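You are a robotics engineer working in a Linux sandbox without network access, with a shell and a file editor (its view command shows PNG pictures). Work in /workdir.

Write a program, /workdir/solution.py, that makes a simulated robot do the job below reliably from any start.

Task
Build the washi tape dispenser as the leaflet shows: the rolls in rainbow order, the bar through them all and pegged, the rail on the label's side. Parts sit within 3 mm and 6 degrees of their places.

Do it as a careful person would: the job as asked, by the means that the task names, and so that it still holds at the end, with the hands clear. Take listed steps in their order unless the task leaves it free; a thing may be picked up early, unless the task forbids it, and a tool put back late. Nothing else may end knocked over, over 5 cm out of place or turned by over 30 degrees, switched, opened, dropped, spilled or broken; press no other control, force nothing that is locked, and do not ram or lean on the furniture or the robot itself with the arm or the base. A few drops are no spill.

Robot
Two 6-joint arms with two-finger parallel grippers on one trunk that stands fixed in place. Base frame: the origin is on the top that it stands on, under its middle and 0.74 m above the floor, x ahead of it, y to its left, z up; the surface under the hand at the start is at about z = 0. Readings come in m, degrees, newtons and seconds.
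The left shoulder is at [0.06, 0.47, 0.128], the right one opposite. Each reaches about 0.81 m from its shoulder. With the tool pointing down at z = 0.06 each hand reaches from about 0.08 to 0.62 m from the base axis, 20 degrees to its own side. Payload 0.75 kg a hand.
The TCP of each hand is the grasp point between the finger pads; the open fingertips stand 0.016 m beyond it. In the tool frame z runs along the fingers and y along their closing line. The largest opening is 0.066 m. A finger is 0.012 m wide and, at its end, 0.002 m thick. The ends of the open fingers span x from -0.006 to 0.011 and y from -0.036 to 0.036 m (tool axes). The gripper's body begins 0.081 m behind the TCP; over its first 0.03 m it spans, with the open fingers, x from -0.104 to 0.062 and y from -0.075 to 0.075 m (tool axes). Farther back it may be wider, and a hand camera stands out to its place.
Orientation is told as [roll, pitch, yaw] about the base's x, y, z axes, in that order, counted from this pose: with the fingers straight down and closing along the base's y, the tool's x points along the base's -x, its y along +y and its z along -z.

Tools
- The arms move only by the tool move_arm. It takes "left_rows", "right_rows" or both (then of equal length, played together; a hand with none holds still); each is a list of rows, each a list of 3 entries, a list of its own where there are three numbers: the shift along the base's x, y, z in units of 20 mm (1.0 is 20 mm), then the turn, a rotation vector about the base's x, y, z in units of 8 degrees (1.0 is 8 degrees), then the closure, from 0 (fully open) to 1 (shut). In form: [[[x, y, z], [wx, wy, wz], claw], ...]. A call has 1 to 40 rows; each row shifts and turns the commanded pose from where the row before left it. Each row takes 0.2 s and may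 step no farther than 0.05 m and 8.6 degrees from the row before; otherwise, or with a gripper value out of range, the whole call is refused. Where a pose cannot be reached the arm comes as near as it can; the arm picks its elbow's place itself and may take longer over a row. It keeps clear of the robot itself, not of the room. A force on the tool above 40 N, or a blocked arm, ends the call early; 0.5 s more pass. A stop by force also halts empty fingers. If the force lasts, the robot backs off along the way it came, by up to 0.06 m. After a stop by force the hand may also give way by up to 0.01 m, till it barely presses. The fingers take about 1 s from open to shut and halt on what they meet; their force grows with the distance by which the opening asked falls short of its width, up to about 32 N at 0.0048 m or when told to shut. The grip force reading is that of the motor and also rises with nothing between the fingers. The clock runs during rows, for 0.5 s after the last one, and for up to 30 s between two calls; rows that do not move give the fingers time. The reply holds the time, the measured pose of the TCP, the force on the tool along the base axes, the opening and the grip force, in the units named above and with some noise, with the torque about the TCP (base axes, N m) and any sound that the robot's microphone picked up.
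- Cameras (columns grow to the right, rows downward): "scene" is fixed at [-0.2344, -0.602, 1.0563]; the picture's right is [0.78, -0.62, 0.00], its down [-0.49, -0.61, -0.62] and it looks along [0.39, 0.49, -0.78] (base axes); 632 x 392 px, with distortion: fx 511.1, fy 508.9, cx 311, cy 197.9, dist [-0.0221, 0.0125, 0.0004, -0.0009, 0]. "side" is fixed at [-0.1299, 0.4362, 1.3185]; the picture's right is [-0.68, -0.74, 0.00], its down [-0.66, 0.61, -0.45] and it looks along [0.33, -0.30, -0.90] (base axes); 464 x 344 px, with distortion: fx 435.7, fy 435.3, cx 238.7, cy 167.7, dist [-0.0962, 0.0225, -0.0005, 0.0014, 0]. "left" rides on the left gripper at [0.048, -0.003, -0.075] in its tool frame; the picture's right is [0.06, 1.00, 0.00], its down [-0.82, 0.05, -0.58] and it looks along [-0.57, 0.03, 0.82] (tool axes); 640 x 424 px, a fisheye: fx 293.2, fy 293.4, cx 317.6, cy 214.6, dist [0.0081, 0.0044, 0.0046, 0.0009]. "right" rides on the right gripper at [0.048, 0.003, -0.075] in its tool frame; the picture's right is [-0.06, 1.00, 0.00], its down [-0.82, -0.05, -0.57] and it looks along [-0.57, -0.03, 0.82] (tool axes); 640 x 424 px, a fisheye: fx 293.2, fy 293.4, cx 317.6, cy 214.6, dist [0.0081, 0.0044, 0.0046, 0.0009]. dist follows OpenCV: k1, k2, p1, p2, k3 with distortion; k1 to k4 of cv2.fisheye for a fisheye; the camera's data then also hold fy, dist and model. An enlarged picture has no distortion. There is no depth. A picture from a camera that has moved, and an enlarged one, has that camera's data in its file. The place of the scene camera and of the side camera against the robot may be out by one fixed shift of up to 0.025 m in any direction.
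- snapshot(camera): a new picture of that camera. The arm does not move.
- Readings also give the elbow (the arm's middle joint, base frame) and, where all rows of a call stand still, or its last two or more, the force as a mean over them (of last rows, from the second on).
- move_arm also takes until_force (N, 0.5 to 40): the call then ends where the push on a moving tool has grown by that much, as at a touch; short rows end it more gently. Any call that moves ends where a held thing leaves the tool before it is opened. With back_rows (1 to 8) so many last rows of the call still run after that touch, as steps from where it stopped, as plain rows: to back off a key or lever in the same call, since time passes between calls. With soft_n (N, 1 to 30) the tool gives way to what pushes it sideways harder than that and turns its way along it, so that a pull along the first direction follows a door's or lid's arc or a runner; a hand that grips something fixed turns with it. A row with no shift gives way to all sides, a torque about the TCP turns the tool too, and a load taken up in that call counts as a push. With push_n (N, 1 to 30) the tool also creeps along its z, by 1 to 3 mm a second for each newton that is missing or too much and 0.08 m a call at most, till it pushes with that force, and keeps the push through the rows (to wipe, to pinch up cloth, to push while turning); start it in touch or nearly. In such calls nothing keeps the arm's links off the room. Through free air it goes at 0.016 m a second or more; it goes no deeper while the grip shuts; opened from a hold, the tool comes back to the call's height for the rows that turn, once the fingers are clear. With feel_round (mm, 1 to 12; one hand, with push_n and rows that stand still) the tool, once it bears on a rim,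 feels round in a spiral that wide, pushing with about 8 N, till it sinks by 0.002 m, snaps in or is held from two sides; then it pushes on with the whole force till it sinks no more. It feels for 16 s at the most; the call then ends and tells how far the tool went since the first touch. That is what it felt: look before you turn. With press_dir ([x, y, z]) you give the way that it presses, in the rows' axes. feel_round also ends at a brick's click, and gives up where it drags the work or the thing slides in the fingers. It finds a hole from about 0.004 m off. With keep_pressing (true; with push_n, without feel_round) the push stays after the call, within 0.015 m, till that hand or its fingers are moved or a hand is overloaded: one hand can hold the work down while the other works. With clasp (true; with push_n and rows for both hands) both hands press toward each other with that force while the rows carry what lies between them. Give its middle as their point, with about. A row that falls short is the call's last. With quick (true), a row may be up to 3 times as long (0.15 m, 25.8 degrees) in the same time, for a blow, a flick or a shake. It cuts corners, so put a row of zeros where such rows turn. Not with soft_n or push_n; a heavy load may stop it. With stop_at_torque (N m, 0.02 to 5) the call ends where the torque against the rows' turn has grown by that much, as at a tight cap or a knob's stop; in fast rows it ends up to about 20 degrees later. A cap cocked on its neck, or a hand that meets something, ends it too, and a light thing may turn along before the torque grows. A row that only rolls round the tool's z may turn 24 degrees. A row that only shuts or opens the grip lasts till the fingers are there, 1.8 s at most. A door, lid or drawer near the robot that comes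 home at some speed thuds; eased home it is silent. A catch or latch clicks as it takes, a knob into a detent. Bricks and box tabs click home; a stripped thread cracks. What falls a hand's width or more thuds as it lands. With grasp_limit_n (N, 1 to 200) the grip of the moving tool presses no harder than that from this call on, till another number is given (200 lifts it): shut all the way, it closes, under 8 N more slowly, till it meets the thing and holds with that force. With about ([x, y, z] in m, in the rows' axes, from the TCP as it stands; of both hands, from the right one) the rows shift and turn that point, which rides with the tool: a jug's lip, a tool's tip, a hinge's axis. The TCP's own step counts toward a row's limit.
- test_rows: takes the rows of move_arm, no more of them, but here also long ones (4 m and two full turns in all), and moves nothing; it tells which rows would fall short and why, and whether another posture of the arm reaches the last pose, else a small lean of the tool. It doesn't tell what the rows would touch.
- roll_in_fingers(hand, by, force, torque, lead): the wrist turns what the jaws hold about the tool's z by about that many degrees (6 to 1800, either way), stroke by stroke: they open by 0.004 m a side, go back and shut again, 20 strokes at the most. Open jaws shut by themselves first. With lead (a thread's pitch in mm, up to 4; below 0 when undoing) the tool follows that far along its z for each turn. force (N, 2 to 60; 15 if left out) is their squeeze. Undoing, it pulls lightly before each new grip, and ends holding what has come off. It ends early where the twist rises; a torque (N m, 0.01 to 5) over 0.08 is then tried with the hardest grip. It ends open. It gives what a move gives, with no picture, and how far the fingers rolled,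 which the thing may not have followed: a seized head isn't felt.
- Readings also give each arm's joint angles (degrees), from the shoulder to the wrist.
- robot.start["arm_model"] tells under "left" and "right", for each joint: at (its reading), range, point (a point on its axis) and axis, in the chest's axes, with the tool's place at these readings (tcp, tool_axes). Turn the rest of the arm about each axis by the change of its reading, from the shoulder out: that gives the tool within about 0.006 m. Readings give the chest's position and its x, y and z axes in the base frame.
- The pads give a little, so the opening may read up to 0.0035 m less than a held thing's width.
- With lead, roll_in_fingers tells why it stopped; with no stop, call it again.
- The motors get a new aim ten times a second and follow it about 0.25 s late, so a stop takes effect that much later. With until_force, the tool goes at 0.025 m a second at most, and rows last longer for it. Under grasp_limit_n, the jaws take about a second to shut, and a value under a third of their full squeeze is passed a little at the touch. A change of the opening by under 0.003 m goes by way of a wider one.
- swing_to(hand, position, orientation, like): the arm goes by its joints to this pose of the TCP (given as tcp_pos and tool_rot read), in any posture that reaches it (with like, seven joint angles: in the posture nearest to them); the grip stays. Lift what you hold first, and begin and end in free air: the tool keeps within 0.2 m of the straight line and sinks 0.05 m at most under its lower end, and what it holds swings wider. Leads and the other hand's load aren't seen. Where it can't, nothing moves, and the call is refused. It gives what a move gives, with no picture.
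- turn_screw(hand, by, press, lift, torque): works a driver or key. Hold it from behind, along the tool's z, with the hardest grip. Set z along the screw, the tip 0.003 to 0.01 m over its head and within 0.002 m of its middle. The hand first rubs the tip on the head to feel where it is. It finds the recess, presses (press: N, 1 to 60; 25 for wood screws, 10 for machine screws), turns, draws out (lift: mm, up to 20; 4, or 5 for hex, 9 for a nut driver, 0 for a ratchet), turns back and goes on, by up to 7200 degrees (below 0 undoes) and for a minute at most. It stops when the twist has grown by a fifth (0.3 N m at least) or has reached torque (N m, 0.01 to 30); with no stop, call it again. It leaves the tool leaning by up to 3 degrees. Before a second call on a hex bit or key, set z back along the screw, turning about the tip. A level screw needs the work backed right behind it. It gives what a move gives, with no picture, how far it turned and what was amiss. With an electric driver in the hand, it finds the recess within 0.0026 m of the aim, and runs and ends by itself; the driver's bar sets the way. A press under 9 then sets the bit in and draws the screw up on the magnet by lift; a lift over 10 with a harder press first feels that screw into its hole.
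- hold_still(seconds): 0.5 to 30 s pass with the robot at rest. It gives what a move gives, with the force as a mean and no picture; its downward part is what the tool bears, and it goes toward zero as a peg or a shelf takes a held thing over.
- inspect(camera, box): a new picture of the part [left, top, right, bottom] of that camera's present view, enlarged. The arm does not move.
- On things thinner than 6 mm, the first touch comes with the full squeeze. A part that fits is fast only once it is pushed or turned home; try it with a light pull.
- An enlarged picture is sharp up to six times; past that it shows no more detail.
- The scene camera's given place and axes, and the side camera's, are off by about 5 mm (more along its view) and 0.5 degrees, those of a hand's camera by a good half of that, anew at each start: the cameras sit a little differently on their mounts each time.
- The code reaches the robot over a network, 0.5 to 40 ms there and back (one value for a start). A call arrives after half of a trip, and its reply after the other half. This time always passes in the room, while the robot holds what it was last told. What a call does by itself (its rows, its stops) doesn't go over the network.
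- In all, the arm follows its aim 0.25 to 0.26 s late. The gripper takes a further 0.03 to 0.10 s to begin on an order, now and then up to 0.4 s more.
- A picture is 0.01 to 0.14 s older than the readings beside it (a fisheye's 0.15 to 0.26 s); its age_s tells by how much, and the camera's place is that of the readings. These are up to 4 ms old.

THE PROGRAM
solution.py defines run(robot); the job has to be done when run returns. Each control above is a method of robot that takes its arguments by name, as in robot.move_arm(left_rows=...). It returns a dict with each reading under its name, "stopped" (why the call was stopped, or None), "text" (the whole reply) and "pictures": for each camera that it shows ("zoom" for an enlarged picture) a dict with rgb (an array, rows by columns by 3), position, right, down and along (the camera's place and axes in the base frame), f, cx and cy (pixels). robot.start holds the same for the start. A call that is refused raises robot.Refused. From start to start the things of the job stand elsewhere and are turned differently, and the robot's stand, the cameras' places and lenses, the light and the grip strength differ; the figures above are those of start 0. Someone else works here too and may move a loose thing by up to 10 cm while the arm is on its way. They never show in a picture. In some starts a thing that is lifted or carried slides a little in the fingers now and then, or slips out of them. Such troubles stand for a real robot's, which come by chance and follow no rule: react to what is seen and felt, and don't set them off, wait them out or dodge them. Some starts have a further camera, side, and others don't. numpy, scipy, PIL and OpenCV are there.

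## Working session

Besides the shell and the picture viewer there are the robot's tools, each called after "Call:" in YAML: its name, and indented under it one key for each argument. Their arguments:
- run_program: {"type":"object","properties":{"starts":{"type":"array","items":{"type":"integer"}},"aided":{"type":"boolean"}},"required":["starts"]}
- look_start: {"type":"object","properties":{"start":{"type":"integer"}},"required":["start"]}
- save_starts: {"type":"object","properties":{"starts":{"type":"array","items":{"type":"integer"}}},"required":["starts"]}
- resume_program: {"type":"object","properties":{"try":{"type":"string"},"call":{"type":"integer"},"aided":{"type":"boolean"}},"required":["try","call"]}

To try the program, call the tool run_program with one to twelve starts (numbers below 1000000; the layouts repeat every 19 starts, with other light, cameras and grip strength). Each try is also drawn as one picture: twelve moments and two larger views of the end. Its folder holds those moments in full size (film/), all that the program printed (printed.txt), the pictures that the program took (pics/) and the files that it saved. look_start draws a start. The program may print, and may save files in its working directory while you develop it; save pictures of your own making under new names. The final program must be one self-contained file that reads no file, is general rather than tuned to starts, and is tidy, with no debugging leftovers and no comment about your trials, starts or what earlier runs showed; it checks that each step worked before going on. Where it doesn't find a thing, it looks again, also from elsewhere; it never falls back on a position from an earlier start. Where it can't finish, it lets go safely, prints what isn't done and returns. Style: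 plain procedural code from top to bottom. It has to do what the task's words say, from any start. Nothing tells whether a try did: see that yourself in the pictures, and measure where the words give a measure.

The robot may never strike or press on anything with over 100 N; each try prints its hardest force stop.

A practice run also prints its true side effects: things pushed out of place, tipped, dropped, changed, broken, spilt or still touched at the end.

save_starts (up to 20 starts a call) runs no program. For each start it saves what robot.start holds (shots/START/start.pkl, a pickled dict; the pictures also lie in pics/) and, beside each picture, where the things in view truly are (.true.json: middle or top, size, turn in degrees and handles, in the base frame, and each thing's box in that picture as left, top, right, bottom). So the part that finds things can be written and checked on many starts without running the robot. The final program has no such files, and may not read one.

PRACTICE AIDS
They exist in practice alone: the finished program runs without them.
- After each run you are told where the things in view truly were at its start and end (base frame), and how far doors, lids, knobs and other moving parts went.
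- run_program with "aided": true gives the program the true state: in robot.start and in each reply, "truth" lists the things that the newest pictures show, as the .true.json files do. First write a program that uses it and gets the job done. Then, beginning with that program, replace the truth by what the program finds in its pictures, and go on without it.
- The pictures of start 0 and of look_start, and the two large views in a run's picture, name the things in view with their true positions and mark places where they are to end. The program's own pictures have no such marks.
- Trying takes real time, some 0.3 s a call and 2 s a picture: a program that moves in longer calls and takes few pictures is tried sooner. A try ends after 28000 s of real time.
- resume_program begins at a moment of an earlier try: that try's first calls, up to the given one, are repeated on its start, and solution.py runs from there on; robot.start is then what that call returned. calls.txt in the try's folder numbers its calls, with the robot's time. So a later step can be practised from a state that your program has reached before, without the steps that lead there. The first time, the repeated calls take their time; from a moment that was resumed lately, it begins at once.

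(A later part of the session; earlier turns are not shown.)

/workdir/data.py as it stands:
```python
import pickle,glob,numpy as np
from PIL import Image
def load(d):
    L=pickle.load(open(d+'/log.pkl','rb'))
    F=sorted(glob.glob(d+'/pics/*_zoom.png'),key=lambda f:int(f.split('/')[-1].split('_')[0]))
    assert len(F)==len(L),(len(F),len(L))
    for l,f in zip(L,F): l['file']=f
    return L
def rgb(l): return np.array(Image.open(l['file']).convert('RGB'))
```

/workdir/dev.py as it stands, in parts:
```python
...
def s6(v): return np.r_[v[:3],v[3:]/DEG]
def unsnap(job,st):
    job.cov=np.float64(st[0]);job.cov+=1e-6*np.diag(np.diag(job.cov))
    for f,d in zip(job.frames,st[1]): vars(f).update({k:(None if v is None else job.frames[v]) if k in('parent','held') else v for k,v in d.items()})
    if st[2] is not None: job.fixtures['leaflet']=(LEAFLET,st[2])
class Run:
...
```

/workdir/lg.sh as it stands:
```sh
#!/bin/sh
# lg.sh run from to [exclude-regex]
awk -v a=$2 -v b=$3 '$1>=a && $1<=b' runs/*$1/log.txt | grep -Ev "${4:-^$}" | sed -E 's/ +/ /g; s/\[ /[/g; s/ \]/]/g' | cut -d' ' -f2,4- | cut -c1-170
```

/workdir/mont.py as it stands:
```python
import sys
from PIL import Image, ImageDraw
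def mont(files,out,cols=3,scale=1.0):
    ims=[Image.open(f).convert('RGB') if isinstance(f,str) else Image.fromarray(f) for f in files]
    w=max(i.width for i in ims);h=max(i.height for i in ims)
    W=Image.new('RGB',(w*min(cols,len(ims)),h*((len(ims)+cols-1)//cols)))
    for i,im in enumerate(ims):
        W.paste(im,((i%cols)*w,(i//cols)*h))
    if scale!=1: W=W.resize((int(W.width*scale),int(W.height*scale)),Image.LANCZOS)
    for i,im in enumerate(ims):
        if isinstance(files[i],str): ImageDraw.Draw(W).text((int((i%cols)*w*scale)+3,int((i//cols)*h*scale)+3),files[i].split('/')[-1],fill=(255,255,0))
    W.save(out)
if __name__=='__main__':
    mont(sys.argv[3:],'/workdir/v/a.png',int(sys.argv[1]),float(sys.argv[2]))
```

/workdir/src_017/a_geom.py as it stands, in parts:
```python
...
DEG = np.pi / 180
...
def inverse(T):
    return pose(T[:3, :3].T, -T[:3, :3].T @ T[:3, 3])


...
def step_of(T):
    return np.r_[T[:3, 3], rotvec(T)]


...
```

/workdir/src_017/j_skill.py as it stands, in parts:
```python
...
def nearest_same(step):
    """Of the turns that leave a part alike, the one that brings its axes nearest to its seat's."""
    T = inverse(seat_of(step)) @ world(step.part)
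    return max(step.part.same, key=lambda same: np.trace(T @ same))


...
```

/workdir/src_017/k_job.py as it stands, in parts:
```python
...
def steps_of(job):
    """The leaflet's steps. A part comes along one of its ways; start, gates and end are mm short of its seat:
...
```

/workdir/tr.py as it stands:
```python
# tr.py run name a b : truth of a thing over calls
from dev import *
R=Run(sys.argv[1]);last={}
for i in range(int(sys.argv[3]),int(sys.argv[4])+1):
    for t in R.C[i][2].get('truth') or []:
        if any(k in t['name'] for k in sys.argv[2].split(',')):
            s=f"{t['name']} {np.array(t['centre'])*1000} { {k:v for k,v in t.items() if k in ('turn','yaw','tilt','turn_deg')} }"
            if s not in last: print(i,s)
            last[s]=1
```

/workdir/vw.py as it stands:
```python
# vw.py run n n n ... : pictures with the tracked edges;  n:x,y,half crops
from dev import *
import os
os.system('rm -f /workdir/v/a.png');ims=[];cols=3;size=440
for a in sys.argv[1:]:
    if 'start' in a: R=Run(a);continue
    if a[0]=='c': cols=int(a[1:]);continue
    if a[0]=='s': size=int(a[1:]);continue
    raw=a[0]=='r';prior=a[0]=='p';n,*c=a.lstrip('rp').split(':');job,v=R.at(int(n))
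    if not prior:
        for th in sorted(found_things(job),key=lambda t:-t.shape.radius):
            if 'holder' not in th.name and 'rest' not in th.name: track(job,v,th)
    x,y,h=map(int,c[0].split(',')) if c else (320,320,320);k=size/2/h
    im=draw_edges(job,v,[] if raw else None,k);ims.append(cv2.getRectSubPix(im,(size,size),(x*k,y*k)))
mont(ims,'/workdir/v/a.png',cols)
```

```bash
cd /workdir && cat > hist.py <<'EOF'
# hist.py run... : jumps in the belief of mounted parts
from dev import *
for run in sys.argv[1:]:
    R=Run(run);last={};out=[]
    for n in sorted(R.S):
        unsnap(R.job,R.S[n]);job=R.job;steps=steps_of(job)
        for s in steps:
            if s.part.parent is s.base:
                o=s6(step_of(inverse(s.part.seat)@s.part.T@nearest_same(s)));o[5]*=not s.part.is_round
                if s.part.name in last and np.abs(o[:3]).max()>1.8 and np.abs(o-last[s.part.name])[:3].max()>1.0: out.append(f'{n} {s.part.name} {o.round(1)}');last[s.part.name]=o
                elif s.part.name not in last or np.abs(o[:3]).max()<1: last[s.part.name]=o
            else: last.pop(s.part.name,0)
    print(run,*out,sep='\n  ')
EOF
./py hist.py 017_start{19,22,26,28,29,31,35,36} | sed -E 's/ +/ /g'
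```

```text
017_start19
 516 orange roll [ 0.4 1.6 2.7 -5.3 -3.5 0. ]
 540 yellow roll [-1.8 2.3 -1. 1.1 0.2 0. ]
 544 violet roll [ 0.4 2. -0.5 -1. -0.1 0. ]
 560 orange roll [-0.5 2.7 2. -4.8 -3.7 0. ]
 567 second cheek [ 0.8 1. 3.7 1.7 2.1 -1.9]
 571 second cheek [ 1.9 0.2 3.4 1.3 2.1 -2.6]
017_start22
 454 violet roll [-0.3 -1. 2.6 6.5 -3.1 -0. ]
 479 violet roll [-0.8 -2.1 2.5 6.2 -3.1 -0. ]
 504 violet roll [ 0.2 0.8 2.9 5.8 -3.2 -0. ]
017_start26
 514 first cheek [-11.6 -1.5 -1.9 4.7 22.8 -0.5]
 517 first cheek [-9.5 -0.7 0.8 -1.2 21.5 -0.5]
 524 first cheek [-8.9 -0.2 2.6 -1.2 20.8 -0. ]
 566 blue roll [-0.6 -1.9 -0.4 -0.6 -0.6 0. ]
 575 green roll [-0.8 -1.9 0.7 3.6 -2.1 0. ]
 589 green roll [-1.3 -3.2 0.6 3.2 -2.2 0. ]
 593 violet roll [-0.9 -1.9 -0. 1.1 -0.3 -0. ]
 607 red roll [-3.5 0.1 0.1 -0.1 -1. -0. ]
 616 second cheek [ 2.1 2.5 -0.3 1. 2.3 -0.2]
 616 red roll [ 0.4 -0.1 2. -0.6 -5.9 -0. ]
 624 second cheek [-0.8 2. 0.6 -0.1 -3.5 -0.2]
 637 yellow roll [-0. -1.8 -0.3 -0.6 -1.5 -0. ]
 643 red roll [-0.9 -0.3 3.1 -0.3 -6.2 0. ]
 660 red roll [-0.7 -0.5 2.1 -0.6 -6.8 -0. ]
 692 second cheek [ 2.3 0.8 0.2 -0.4 1.5 0.3]
 692 red roll [-1.1 0.1 3.1 -0.3 -6.6 -0. ]
 733 red roll [-2.1 0.6 3.6 -0.3 -6. -0. ]
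 762 bar [27.4 -0.6 2.7 0.1 3.1 -0.7]
 789 first cheek [-2.1 0.2 0.6 -0.2 2.9 1.2]
 794 red roll [-0.1 0.2 4.2 -1.3 -2.2 -0. ]
 798 red roll [-1.2 0.1 3.1 1.4 -9.7 -0. ]
017_start28
 369 red roll [ 2.7 4. 2.1 4.8 -3.6 0. ]
 482 violet roll [-2.1 -0.1 0.2 0.4 -0.6 0. ]
 598 blue roll [-0.4 -2.1 -1. 0.1 0.1 -0. ]
 629 blue roll [-1.3 -3.3 -1.1 0.3 -0.1 -0. ]
 648 orange roll [ 0.8 -0.4 1.9 0.3 -1.1 -0. ]
 653 violet roll [ 0.3 -1.9 -0. -0.3 -0.2 -0. ]
 695 first cheek [-2.1 -0.9 -0.8 0.1 0.9 -1.4]
 695 red roll [-1.3 -1.3 2.6 -0.7 -2.5 -0. ]
 717 red roll [-0.5 -0.3 2.9 0.9 -4.7 -0. ]
 724 first cheek [-2.3 -0.2 1.2 -0.2 3.3 0.1]
 790 first cheek [ 2.7 -0.4 -1.6 0. -0.5 0.2]
 790 bar [-2.7 -0.7 -0.6 0.7 -0.3 0.4]
 815 first peg [-0.8 -1.8 -1.9 -0.7 -3.7 -0. ]
 926 first peg [-0.9 -1.8 -0.9 0.6 -0.1 0. ]
 952 yellow roll [ 2.1 1.2 1.3 0.1 0.4 -0. ]
 971 yellow roll [3.3 1.6 2.5 0.1 0.2 0. ]
 980 green roll [1.8 0.9 1.2 2.9 4.9 0. ]
017_start29
 650 green roll [ 0.7 0.5 -2.5 5.3 2.9 -0. ]
 663 green roll [ 1.5 -0.5 -2.8 5.3 2.5 -0. ]
 679 green roll [ 2.1 -1.8 -2.8 4.5 2.2 -0. ]
 689 second cheek [-1.8 -0.4 1.9 2.4 -4.1 0.3]
 689 green roll [ 1.1 0.7 -2.3 4.1 2.9 -0. ]
 952 violet roll [-0.7 -2.3 -0.2 0.1 -0.4 -0. ]
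 1039 bar [ 1.9 -0.4 -0.4 1.4 0.3 -0.5]
 1118 second cheek [-1.3 -2.9 3.4 8.2 -3.4 0. ]
 1123 violet roll [ 0.3 -1.4 -1.9 -4.5 5.4 -0. ]
 1138 rail [-0.6 -4. -0.7 -0. -0. -2.4]
 1144 second peg [ 0.9 -3.2 2.3 15.7 3.2 -0. ]
017_start31
 286 first cheek [ 0.1 -0.6 -3.4 0.5 -0.6 -0.7]
 313 first cheek [ 0.3 -0.5 -3.5 0.5 -0.2 -1. ]
 350 first cheek [-0.4 -1.7 -3. 0.1 0.4 -0.2]
 519 yellow roll [ 0.5 2.1 -0.6 -0.5 -0.3 -0. ]
 540 first cheek [-0.7 -0.2 -1.9 2.8 -3. -1.3]
 540 second cheek [-1. 0.2 -2.3 0.1 4.6 0.7]
 540 blue roll [ 1.9 0.5 -0.7 -0.7 -2.1 -0. ]
 540 violet roll [ 2.1 -0.6 -0.8 1.1 -1.3 -0. ]
 546 first cheek [ 1.7 1.8 -0.6 1.8 -0.9 -1.5]
 546 second cheek [-1.5 0.1 -3.4 0.6 4.8 1. ]
 546 violet roll [ 2.1 0.6 -0.6 5.1 0.4 -0. ]
 550 first cheek [ 0.8 1.1 -2.9 0.3 0.8 -1.2]
 550 violet roll [ 1.7 1. -2.2 2. 0.4 -0. ]
 561 violet roll [-1.3 -0.4 -2.2 3. -5.2 -0. ]
 565 first cheek [ 2.3 1.9 -1.1 -0.5 1.3 -1.9]
 565 violet roll [-0.5 5. -2.3 -2.2 -3.8 -0. ]
 576 second cheek [-0.7 3. -2.7 0.4 4.4 2.4]
 576 violet roll [-0.2 3.9 -4.7 -1.4 -3.9 -0. ]
 584 first cheek [ 1.8 1.6 1.6 6. -1.9 -1.8]
 584 violet roll [ 0.2 3.7 -5.8 0.3 -3.1 -0. ]
 589 first cheek [ 1.8 2. -2.8 1.2 0.2 -1.6]
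 594 first cheek [ 0.6 -0.3 -5.5 5.7 -3.7 -0.6]
 594 second cheek [-0.5 3.3 -5.3 0.2 3.8 1.5]
 594 yellow roll [-2.3 -1. -0.2 0.3 -4.5 0. ]
 600 yellow roll [-1.7 -2.1 -0.2 0.6 -3. 0. ]
 604 second cheek [ 0.1 2.2 -4. 0.3 4.7 2. ]
 604 yellow roll [-5.4 -1.6 -0.2 -0.3 4.7 0. ]
 604 violet roll [-0.3 1. -4.1 1.7 -1.7 -0. ]
 609 yellow roll [-4.2 -1.5 -0.5 -0.5 -0.5 -0. ]
 619 yellow roll [-1.8 0.2 -0.1 0.1 -3.7 0. ]
 619 green roll [ 1.2 0.9 -1.9 1.9 -3.3 0. ]
 619 violet roll [-1.4 1. -4. 1.1 -3. -0. ]
 623 second cheek [ 1.3 1.3 -4.2 0.8 4.4 3.2]
 623 red roll [ 1.9 0.7 2.3 -0.1 -0. 0. ]
 623 orange roll [ 1.1 0.9 2.7 0.1 -0. -0. ]
 623 yellow roll [-0. 1.5 2.8 0. -0.2 0. ]
 629 red roll [-1.1 0.1 2.9 1.6 -1. -0. ]
 629 violet roll [-2.3 -3.6 -4.1 2.8 -4.8 -0. ]
 636 orange roll [ 0.8 -1.2 2.1 0. 0.1 -0. ]
 636 yellow roll [-0.5 -2. 2. 0.1 0.1 -0. ]
 636 violet roll [-1.6 -3.6 -2.8 2.1 -3.8 -0. ]
 641 first cheek [ 1.9 -0.1 0.2 0.8 -2.3 -0.7]
 641 violet roll [ 2. -0.9 -2.6 -1. -0.4 -0. ]
 651 violet roll [ 1.3 -0.1 -4.8 -1.4 -1.7 -0. ]
 661 red roll [ 1.1 0.2 2.7 -5.7 -3.3 -0. ]
 661 blue roll [ 2.6 -0.6 -1. 0.4 -2.1 -0. ]
 665 second cheek [ 1.8 0.9 -2.1 0.2 2.5 0.3]
 898 bar [-2.2 0.3 -0.4 -0.5 -0.3 0.7]
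017_start35
 566 yellow roll [ 2.1 1.7 2.4 -9.1 -8.1 0. ]
 607 orange roll [-1.1 3. -1.2 5.2 2.3 0. ]
 613 orange roll [-1.8 4.8 -0.9 5.3 2.4 0. ]
 621 orange roll [-2.3 6.3 -0.6 5.5 2.4 0. ]
 657 orange roll [-1. 2.4 -1.1 5. 2.2 0. ]
 657 green roll [-0.1 0.4 -2.2 0.2 7.9 0. ]
017_start36
 188 red roll [-0.6 -2.3 -0.1 0.1 -0.1 0. ]
 530 second cheek [ 0. 2. -1.1 0.7 -0.2 -0.1]
 604 yellow roll [-0.3 0.3 2. 3.6 -5.1 0. ]
 623 green roll [-1.9 -1.4 -0.8 -3.7 -1.5 -0. ]
```

```bash
cd /workdir && ./lg.sh 017_start26 511 540 'slide|settle|roll' | head -30; ./py vw.py 017_start26 p511 p514 p517 p524 c2 s600
```

```text
511 see base r508:s0.60 c0.74 L414 d0.5/0.5 r511:s0.70 c0.56 L437 d0.4/0.2
511 see first cheek r508:s0.89 c0.91 L40 d8.4/16.4 r511:s0.68 c0.78 L63 d7.1/8.1
511 see second cheek r508:s0.85 c0.78 L134 d0.7/0.4 r511:s0.88 c0.79 L130 d0.4/0.2
511 look_over -> 
0 cheek False [-11.6 -1.5 -1.9 4.7 22.8 -0.5]
0 cheek True [-0. 0.4 -0.4 0.3 -0.5 0.4]
511 mount first cheek
514 see first cheek l514:s0.60 c0.49 L244 d5.1/6.3
517 see first cheek r517:s0.83 c0.84 L144 d0.6/0.8
517 grip_values -> [4.6 4. 9.3 9.6 13.6 13.3] 
517 first_grip -> 
518 take_hold right first cheek pad[-0.8 0. 2.9] z[0.3 0. -1.] y[0. -1. 0.] q[50. 43. 67.1 4.4 68.3 -47.8]
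521 see first cheek r521:s0.85 c0.85 L144 d1.4/0.4
521 see base r521:s0.82 c0.78 L154 d2.0/0.1
524 see first cheek r524:s0.17 c0.35 L121 d0.6/1.2
524 SETBACK the first cheek is not where it was
526 mount first cheek
526 search first cheek
532 see parts holder l529:- r532:s0.85 c0.69 L372 d2.8/0.3
532 see base l529:s0.59 c0.69 L589 d1.2/0.3 r532:s0.62 c0.60 L559 d0.7/0.2
532 see bar l529:- r532:-
532 see bar rest l529:- r532:-
532 see rail l529:- r532:-
532 see first peg l529:- r532:-
532 see second peg l529:- r532:-
532 choose_twin -> first cheek UNSURE 
532 find -> first cheek [374.8 -90.9 35.9] z[-0. 0. 1.] 
535 see first cheek l535:s0.90 c0.87 L132 d1.4/1.6
538 see first cheek r538:s0.85 c0.75 L129 d0.5/0.4
538 mount -> DONE first cheek [0.5 0.1 -0.6 -0.4 -0.1 -0.2] [4s]
```

View /workdir/v/a.png

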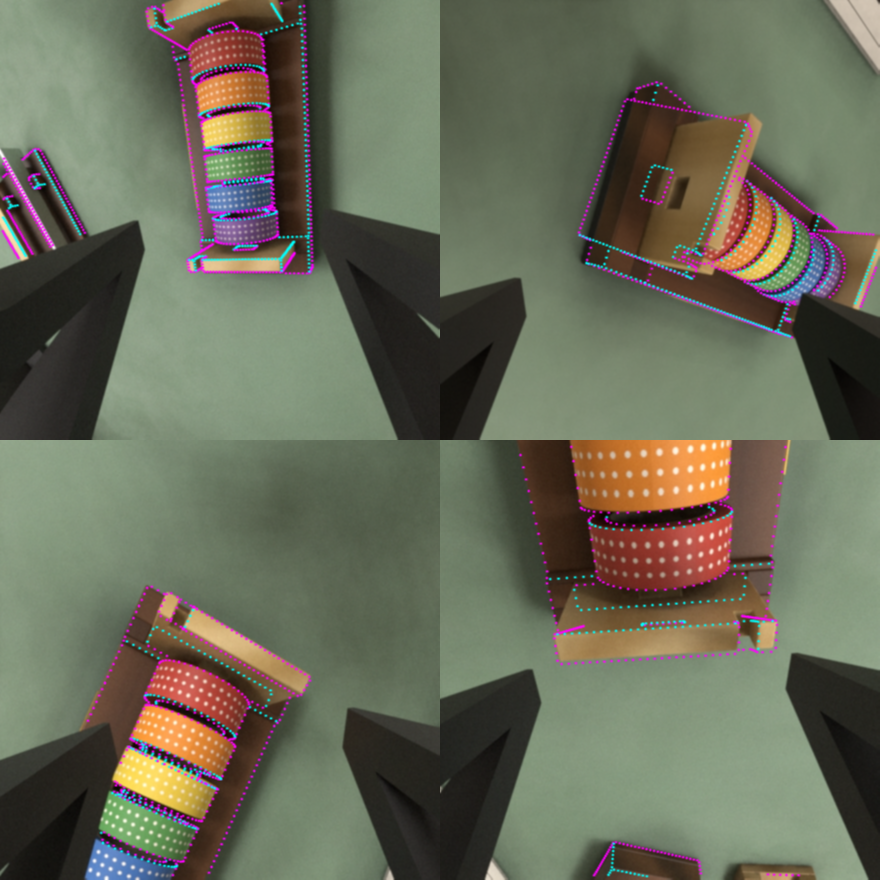

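```bash
cd /workdir && ./py tr.py 017_start35 'rail,cheek' 783 830 | tail -12; ./lg.sh 017_start29 150 262 'slide|see |settle|wiggle' | head -40; cat > t_drag.py <<'EOF'
from dev import *
for run in '19 22 26 28 29 31 35 36'.split():
    R=Run('017_start'+run);D=np.array([[R.S[n][1][k]['drag'] for k in (0,3)] for n in sorted(R.S)])/DEG
    print(run,np.percentile(np.abs(D),80,axis=(0,1,2)),np.abs(D).max((0,1,2)))
EOF
./py t_drag.py
```

```text
797 notched rail [194.  -1.  79.] {'yaw': -130.0, 'tilt': 2}
798 notched rail [194.  -3.  80.] {'yaw': -130.0, 'tilt': 2}
799 notched rail [194.  -5.  77.] {'yaw': -130.0, 'tilt': 3}
801 end cheek [218.  61.  37.] {'yaw': 50.0, 'tilt': 1}
801 end cheek [134. -41.  37.] {'yaw': 50.0, 'tilt': 0}
801 notched rail [195.  -4.  78.] {'yaw': -130.0, 'tilt': 2}
802 notched rail [195.  -3.  78.] {'yaw': -130.0, 'tilt': 2}
803 end cheek [133. -41.  37.] {'yaw': 50.0, 'tilt': 1}
804 notched rail [193.  -5.  79.] {'yaw': -130.0, 'tilt': 2}
805 end cheek [218.  61.  37.] {'yaw': 50.0, 'tilt': 2}
805 notched rail [194.  -3.  65.] {'yaw': -130.0, 'tilt': 2}
808 end cheek [133. -41.  37.] {'yaw': 51.0, 'tilt': 0}
156 watch -> [-0.2 0.1 16.9 -0.1 -0.9 -0.1] 
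167 watch -> [-2.9 -0.6 16.1 -0.1 0.7 0.] 
167 gives_way -> False 6 16.2 [0. 0. 0.] 
171 watch -> [-1.8 0.5 22.9 0.2 0.3 0.] 
176 watch -> [-0.3 -0.4 18.4 0.2 -0.4 0.] 
181 watch -> [-2.8 -0.7 16.1 -0.1 1. 0.1] 
181 gives_way -> False 6 16.2 [0. 0. 0.] 
182 post_watcher -> NONE [5s]
184 watch -> [-1.7 -0.7 20.6 0.1 0.1 -0.1] 
195 watch -> [-0.8 -0.8 19.6 0.3 -0.6 -0.3] 
205 watch -> [-3.1 -0.5 16.1 -0. 0.6 0.] 
205 gives_way -> False 6 16.1 [0. 0. 0.] 
208 watch -> [-2.7 1.4 23.4 0. 0.2 -0.1] 
214 watch -> [-0.9 0.7 20.8 -0.1 -0.2 -0.] 
223 watch -> [-2.5 0.9 15.9 -0. 1.2 -0.2] 
223 gives_way -> False 6 16.0 [0. 0.6 0.] 
226 watch -> [-1.1 -0.5 20.1 -0. 0. -0.] 
231 watch -> [-0.5 -0.6 19.9 -0.1 -0.1 -0.1] 
236 watch -> [-2.8 -0.8 16. -0.1 0.9 0.1] 
236 gives_way -> False 6 16.1 [0. -0.6 0.] 
238 post_watcher -> [-151. 109.7 151.8] [5s]
241 watch -> [-1.1 1.1 19.1 0.2 0.6 0.1] 
251 watch -> [-0.1 -0. 21.7 -0.3 0.3 0.] 
255 watch -> [-1. -0.3 7.5 -0. -0.5 0.2] 
255 gives_way -> True 6 7.5 [0. 0. 0.] 
259 watch -> [-0.6 -0.1 -0.5 0. -0.2 0.1] 
259 gives_way -> True -3 -0.5 [0. 0. 0.] 
19 [0.18 0.23 0.49 0.33 0.35 0.37] [0.47 0.69 0.9  0.88 0.76 0.96]
22 [0.2  0.31 0.75 0.19 0.42 0.3 ] [0.33 0.86 1.   0.38 1.   0.46]
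26 [0.27 0.29 0.49 0.24 0.52 0.31] [0.45 0.86 0.7  0.8  0.92 1.  ]
28 [0.21 0.26 0.55 0.41 0.39 0.4 ] [0.42 0.8  1.   1.   0.89 1.  ]
29 [0.35 0.57 0.32 0.33 0.25 0.53] [0.75 1.   1.   0.74 0.76 1.  ]
31 [0.2  0.34 0.36 0.17 0.31 0.26] [0.4  0.66 0.67 0.78 0.57 0.96]
35 [0.2  0.29 0.24 0.21 0.21 0.27] [0.37 0.73 0.8  0.45 0.51 0.52]
36 [0.21 0.34 0.59 0.23 0.42 0.41] [0.56 1.   1.   0.66 1.   1.  ]Traceback (most recent call last):
  File "/workdir/tr.py", line 5, in <module>
    for t in R.C[i][2].get('truth') or []:
             ~~~^^^
IndexError: list index out of range
```

```bash
cd /workdir && ./lg.sh 017_start35 399 580 'slide|see |settle|wiggle|watch' ; ./lg.sh 017_start36 183 215 'slide|see |settle|wiggle|watch'; ./lg.sh 017_start26 82 112 'slide|see |settle|wiggle|watch';  ./lg.sh 017_start19 568 591 'slide|see |settle|wiggle|watch'; ./lg.sh 017_start31 662 681 'slide|see |settle|wiggle|watch'
```

```text
399 mount -> DONE blue roll [0.5 1.4 0.2 1.1 0.7 0.] [9s]
399 mount violet roll
405 SETBACK the violet roll is not where it was
407 mount violet roll
407 search violet roll
413 find -> violet roll [208. 306. 27.8] z[-0. -0. 1.] 
419 grip_values -> [3. 3.1 7.1 7.1 11.1 11.1] 
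419 first_grip -> 
419 take_hold left violet roll pad[0. 0. 0.] z[-0.2 -0.1 1.] y[0.3 -1. -0.] q[-64.1 0.1 134.7 22.9 48.8 76.7]
429 take_hold -> width 40.6 
432 check_hold -> w40.6 off[-1.7 0. 1.7 -0. -0.1 -0.] 
432 grip_values -> [3. 3.1 7.1 7.1 11.1 11.1] 
435 check_hold -> w40.6 off[-0.1 0.1 6.4 -0.2 1.8 -0.2] 
435 take_hold right violet roll pad[0. 0. 0.] z[0. 1. -0.3] y[1. -0. 0.] q[31.5 39.7 82.2 69.7 80.3 -81.3]
444 take_hold -> width 40.6 
448 check_hold -> w40.6 off[-1.4 0.1 0.1 -0.1 -0. -0.5] 
448 grip_values -> [3. 3.1 7.1 7.1 11.1 11.1] 
448 put_down right
453 search violet roll
459 find -> violet roll [260.3 -38.9 23.2] z[0.9 -0.5 -0.2] 
465 grip_values -> [3. 3.1 7.1 7.1 11.1 11.1] 
465 first_grip -> 
466 take_hold left violet roll pad[0. 0. 0.] z[-1. 0. -0.] y[0. 1. 0.] q[-69.2 56.2 47.3 2.1 77.4 144.5]
477 take_hold -> width 40.6 
480 check_hold -> w40.6 off[-0.7 0. -1.4 0.3 -0.1 -0.] 
480 grip_values -> [3. 3.1 7.1 7.1 11.1 11.1] 
480 put_down left
484 search violet roll
490 find -> violet roll [254.6 -31.7 -1.8] z[0.9 -0.4 -0.2] 
499 grip_values -> [3. 3.1 7.1 7.1 11.1 11.1] 
499 first_grip -> 
500 take_hold left violet roll pad[0. 0. 0.] z[-1. 0. -0.] y[0. 1. 0.] q[-69.5 56.1 47.7 2. 77.1 143.8]
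510 take_hold -> width 40.6 
513 check_hold -> w40.6 off[-0.1 0.1 0.2 -0.3 -0.2 0.1] 
513 grip_values -> [3.1 3.1 7.1 7.1 11.1 11.1] 
513 put_down left
517 search violet roll
523 find -> violet roll [258.4 -37.3 15.3] z[-0.9 0.4 0.1] 
529 grip_values -> [3.1 3.1 7.1 7.1 11.1 11.1] 
529 first_grip -> 
530 take_hold right violet roll pad[0. 0. 0.] z[-1. 0. -0.3] y[0. 1. 0.] q[58.1 41.2 74.8 18.8 66.7 -99.9]
539 take_hold -> width 40.6 
542 check_hold -> w40.6 off[0. -0. -0.6 0.6 -0.1 -0.] 
542 fit_in right pad[0.6 0. 0.2] z[1. 0. 0.3] y[-0. 1. -0.] q[75. 43.4 68.6 -5.3 56. 27.7]
549 pass_gate 17
563 gives_way -> True 8 7.1 [0. 0. 0.] 
567 gives_way -> True 0 0.3 [0. 0. 0.] 
572 mount -> DONE violet roll [0.6 -0.8 -0. 0.1 -0.4 -0.] [32s]
572 look_over 
578 look_over -> 
0 cheek True [-0.1 -0.5 -0.4 0.1 -0.3 -0.2]
0 cheek True [-0.3 -0.5 0. 0.1 -0.5 0.2]
0 roll True [0.5 -1.1 0.2 0.3 0.9 -0.]
0 roll True [0.2 -1.3 -1.2 -1.5 4.1 0.]
0 roll True [-0.1 1.1 0.2 -0.2 0.1 0.]
0 roll True [0.3 0.2 -0.4 -0.6 -0.7 0.]
0 roll True [0.2 0.8 -0.1 2.2 2.1 -0.]
0 roll True [0.6 -1. -0.1 -0.1 -0.5 -0.] 
578 mount first cheek
578 mount -> DONE first cheek [-0.1 -0.5 -0.4 0.1 -0.3 -0.2] 
578 mount second cheek
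578 mount -> DONE second cheek [-0.3 -0.5 0. 0.1 -0.5 0.2] 
578 mount red roll
578 mount -> DONE red roll [0.5 -1.1 0.2 0.3 0.9 -0.] 
578 mount orange roll
578 mount -> DONE orange roll [0.2 -1.3 -1.2 -1.5 4.1 0.] 
578 mount yellow roll
578 mount -> DONE yellow roll [-0.1 1.1 0.2 -0.2 0.1 0.] 
578 mount green roll
578 mount -> DONE green roll [0.3 0.2 -0.4 -0.6 -0.7 0.] 
578 mount blue roll
578 mount -> DONE blue roll [0.2 0.8 -0.1 2.2 2.1 -0.] 
578 mount violet roll
578 mount -> DONE violet roll [0.6 -1. -0.1 -0.1 -0.5 -0.] 
578 mount bar
183 mount -> DONE red roll [-0.6 -2.3 -0.1 0.1 -0.1 0.] [4s]
183 mount orange roll
183 grip_values -> [5.3 0.8 4.8 9.5 13.5 8.9] 
183 first_grip -> 
184 take_hold left orange roll pad[0. 0. 0.] z[-1. 0. -0.] y[0. 1. 0.] q[-23.3 15.1 112.9 -2.2 54.5 -88.]
194 take_hold -> width 40.7 
197 check_hold -> w40.7 off[0.5 0.1 -2.8 -0.6 -0.4 -0.1] 
197 grip_values -> [5.2 0.8 4.8 9.4 13.5 8.9] 
197 put_down left
201 search orange roll
207 find -> orange roll [218.7 41.9 19.6] z[0.5 0.8 0.1] 
213 grip_values -> [5.1 0.8 4.8 9.2 13.3 8.8] 
213 first_grip -> 
214 take_hold right orange roll pad[0. 0. 0.] z[-1. 0. -0.3] y[0. 1. 0.] q[75.1 44.5 69.9 -7.4 54. 12.7]
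82 mount -> DONE first cheek [0.8 0.3 -0.2 0.9 0.6 -0.4] [4s]
82 mount second cheek
88 grip_values -> [inf 0. 4. inf inf 8.] 
88 first_grip -> 
89 take_hold left second cheek pad[0. 0. 18.] z[0. -0. -1.] y[-1. -0. 0.] q[-36.4 29. 87.6 2.2 65.1 -19.]
97 take_hold -> width 6.7 
100 check_hold -> w6.7 off[-0.1 -0.1 -1.8 0. -0.1 -0.3] 
100 grip_values -> [inf 0. 4. inf inf 8.] 
100 put_down left
104 search second cheek
110 find -> second cheek [259.7 1.5 27.1] z[-0. 0. 1.] 
568 mount -> DONE bar [-0.4 0.1 -0.7 -1.1 0.3 0.1] [11s]
568 mount first peg
574 grip_values -> [inf 1.9 8. inf inf 13.] 
574 first_grip -> 
575 take_hold left first peg pad[3. 0. 8.3] z[-0.9 0. -0.5] y[0. 1. 0.] q[-13.4 44. 76.7 -22.5 30.3 26.8]
587 take_hold -> width 11.7 
590 check_hold -> w11.7 off[-0.3 -0. -0.1 0.1 -0.6 0.] 
590 grip_values -> [inf 1.9 8. inf inf 13.] 
590 put_down left
662 mount -> DONE bar [-1.5 0.6 -0.8 0.2 0.1 -0.4] [20s]
662 mount first peg
668 grip_values -> [5.5 1.8 7.9 11.6 16.6 12.9] 
668 first_grip -> 
669 take_hold right first peg pad[3.4 0. 5.6] z[-1. 0. 0.3] y[-0. -1. -0.] q[33.6 11.5 124. -13.6 31.9 37.4]
677 take_hold -> width 11.8 
680 check_hold -> w11.8 off[-0.5 -0.1 -0.5 -0. 0.2 -0.2] 
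680 grip_values -> [inf 1.8 7.9 inf inf 12.9] 
680 put_down right
```

```bash
cd /workdir && cat jq.py; ./lg.sh 017_start29 116 182 'see ' | tail -32
```

```text
from dev import *
def seq(R,side):
    a=R.job.arms[side=='right'];T=read_pose(R.C[0][2],side);q0=joints_for(a,T);out=[]
    for i,(n,kw,r) in enumerate(R.C):
        if n not in('move_arm','hold_still'): continue
        cs=[]
        for p,w,c in kw.get(side+'_rows',[]):
            T=pose(rotation(np.array(w)*8*DEG)@T[:3,:3],T[:3,3]+20*np.array(p));cs.append(joints_for(a,T))
        q=joints_for(a,read_pose(r,side));out.append(Record(i=i,cmd=joints_for(a,T),cs=cs,q=q,q0=q0,T=T,t=r['clock'],r=r));q0=q
    return out
if __name__=='__main__':
    R=Run(sys.argv[1]);a=R.job.arms[sys.argv[2]=='right']
    for s in seq(R,sys.argv[2]):
        if int(sys.argv[3])<=s.i<=int(sys.argv[4]): print(s.i,len(s.cs),'dq',' '.join('%5.2f'%v for v in (s.q-s.q0)/DEG),' e',' '.join('%5.2f'%v for v in (s.cmd-s.q)/DEG))
127 slide -> [0.2 0.7 -0.8 0. -0.3 0.4] 
130 slide -> [-0.3 -0.5 0.3 0.1 -0.1 -0.2] 
131 settle -> [0.1 -0.7 0.7 0.1 -0.2 -0.3] 
132 take_hold -> width 7.0 
133 slide -> [-0.3 0.4 -2.6 0. -0.3 -0.3] 
135 check_hold -> w7.0 off[0. -0. -0.8 -0.3 -0.6 -0.1] 
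135 fit_in left pad[0. 0. 17.2] z[-0. 0. -1.] y[1. -0. -0.] q[-83.8 53.8 45.2 5. 79.9 -88.5]
138 post_watcher -> [-30.6 143.2 123.3] 
141 watch -> [1.6 0.3 69.9 0.3 -0.2 -0.5] 
142 slide -> [-0.4 0.9 -0.9 0.3 0.3 -0.1] 
142 pass_gate 15
143 slide -> [-0. -0.6 1.5 -0.1 0.2 0.2] 
146 watch -> [-0. 0.3 20.7 0.8 0.2 0.1] 
153 settle -> [-0.2 0.1 -2.8 0.7 0.7 -0.1] 
156 watch -> [-0.2 0.1 16.9 -0.1 -0.9 -0.1] 
162 settle -> [0.5 -0.3 0.5 0.7 0.2 -0.2] 
163 slide -> [0.8 -2.5 9.9 -0.9 -0.2 0.1] 
163 wiggle 16.0
164 wiggle -> 15.7 
167 watch -> [-2.9 -0.6 16.1 -0.1 0.7 0.] 
167 gives_way -> False 6 16.2 [0. 0. 0.] 
168 slide -> [0. -1.4 2.5 -0.1 0.2 0.] 
171 watch -> [-1.8 0.5 22.9 0.2 0.3 0.] 
173 settle -> [0.3 0. -1.8 0.6 0.3 0.] 
176 watch -> [-0.3 -0.4 18.4 0.2 -0.4 0.] 
177 slide -> [0.6 -2. 10. -1.2 -0. 0.2] 
177 wiggle 16.2
178 wiggle -> 16.0 
181 watch -> [-2.8 -0.7 16.1 -0.1 1. 0.1] 
181 gives_way -> False 6 16.2 [0. 0. 0.] 
182 slide -> [0.8 -1.1 0.5 -0.3 -0.2 0.1] 
182 post_watcher -> NONE [5s]
```

```bash
cd /workdir && ./py jq.py 017_start29 left 142 182 | grep -v ' 0 dq'; ./py tr.py 017_start29 cheek 143 182 | cut -c1-70 | head -24
```

```text
142 4 dq -0.05 -0.04  5.05  0.09 -4.91 -0.28  e  0.26  0.57 -0.87 -0.33  0.35 -0.14
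143 6 dq  0.05  0.33  3.75 -0.09 -4.47 -0.20  e  0.28  0.65 -0.63 -0.20  0.32  0.13
147 2 dq  0.09 -0.02 -0.38  0.10  0.39  0.11  e  0.33 -0.01 -0.78 -0.34  0.19  0.17
148 2 dq  0.04  0.29 -0.18 -0.09  0.28  0.14  e  0.19  0.64 -1.06 -0.49  0.34  0.14
149 2 dq -0.02  0.10 -0.08  0.11  0.18 -0.03  e  0.18 -0.13 -1.10 -0.69  0.16  0.31
150 2 dq  0.01 -0.02 -0.02 -0.00 -0.06  0.01  e  0.09 -0.01 -1.16 -0.58  0.04  0.27
151 2 dq -0.03  0.03 -0.51 -0.01  0.08  0.02  e  0.04 -0.06 -0.68 -0.57 -0.16  0.26
152 2 dq -0.12 -0.05  0.11  0.10  0.03 -0.03  e  0.10  1.04 -1.37 -0.68  0.91  0.30
153 2 dq  0.02  1.05 -0.77 -0.08  0.63 -0.00  e  0.35  0.32 -0.52 -0.50 -0.09  0.28
157 2 dq -0.01 -0.04 -0.35  0.01  0.69  0.02  e  0.38 -1.01 -0.80 -0.58  0.15  0.24
158 2 dq -0.03  0.08 -0.75 -0.02  0.19 -0.07  e  0.40 -0.19 -0.46 -0.56 -0.31  0.33
159 2 dq  0.05 -0.05 -0.03 -0.02 -0.52  0.06  e  0.54 -0.06 -0.36 -0.56  0.08  0.21
160 2 dq -0.00  0.03 -0.00  0.01  0.37 -0.00  e  0.37 -0.14  0.30 -0.58 -0.00  0.26
161 2 dq  0.07 -0.03  1.03  0.04  0.08  0.08  e  0.30 -0.07 -0.47 -0.60  0.28  0.18
162 2 dq  0.08 -0.04 -0.45 -0.23 -0.31  0.14  e  0.29 -1.17 -0.57 -0.72 -0.33  0.13
163 5 dq -0.09 -1.19  3.07  0.17 -3.56 -0.36  e  0.21 -0.37  0.40 -0.47 -0.56  0.25
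164 20 dq  0.00 -0.16  0.36 -0.01 -0.41  0.09  e  0.19  1.26 -1.04 -0.63  0.48  0.17
168 2 dq  0.04  0.08 -1.38 -0.30  1.91  0.08  e  0.29 -1.13 -0.60 -0.59 -0.03  0.38
172 2 dq  0.10  0.01  0.04  0.00  0.14  0.10  e  0.27 -0.21 -0.22 -0.23  0.04  0.19
173 2 dq -0.00  0.69 -0.40  0.02  0.41 -0.03  e  0.18  0.17 -0.52 -0.53  0.12  0.32
177 5 dq -0.05 -1.08  2.44  0.07 -2.95 -0.17  e  0.13 -0.02 -0.23 -0.20  0.04  0.31
178 20 dq -0.07  0.16 -0.27  0.20  0.28  0.21  e  0.19  1.22 -0.88 -0.57  0.12  0.03
182 2 dq  0.00  0.26 -1.31  0.01  1.76 -0.01  e  0.25  0.38 -1.12 -0.83  0.47  0.53
143 end cheek [134. -68.  58.] {'yaw': 97.0, 'tilt': 0}
143 end cheek [ 151. -198.   37.] {'yaw': 98.0, 'tilt': 0}
144 end cheek [134. -67.  58.] {'yaw': 97.0, 'tilt': 0}
147 end cheek [135. -67.  60.] {'yaw': 97.0, 'tilt': 0}
148 end cheek [135. -67.  58.] {'yaw': 97.0, 'tilt': 0}
149 end cheek [136. -66.  58.] {'yaw': 97.0, 'tilt': 0}
151 end cheek [135. -68.  60.] {'yaw': 97.0, 'tilt': 0}
153 end cheek [134. -67.  54.] {'yaw': 97.0, 'tilt': 1}
157 end cheek [134. -66.  56.] {'yaw': 97.0, 'tilt': 1}
158 end cheek [134. -69.  59.] {'yaw': 97.0, 'tilt': 1}
159 end cheek [135. -71.  60.] {'yaw': 97.0, 'tilt': 0}
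160 end cheek [135. -70.  60.] {'yaw': 97.0, 'tilt': 0}
161 end cheek [135. -65.  55.] {'yaw': 97.0, 'tilt': 1}
162 end cheek [135. -68.  57.] {'yaw': 97.0, 'tilt': 1}
163 end cheek [136. -70.  53.] {'yaw': 97.0, 'tilt': 1}
169 end cheek [134. -69.  60.] {'yaw': 97.0, 'tilt': 1}
172 end cheek [135. -68.  59.] {'yaw': 97.0, 'tilt': 1}
173 end cheek [135. -67.  55.] {'yaw': 97.0, 'tilt': 0}
177 end cheek [136. -70.  53.] {'yaw': 98.0, 'tilt': 1}
179 end cheek [ 151. -199.   37.] {'yaw': 98.0, 'tilt': 0}
```

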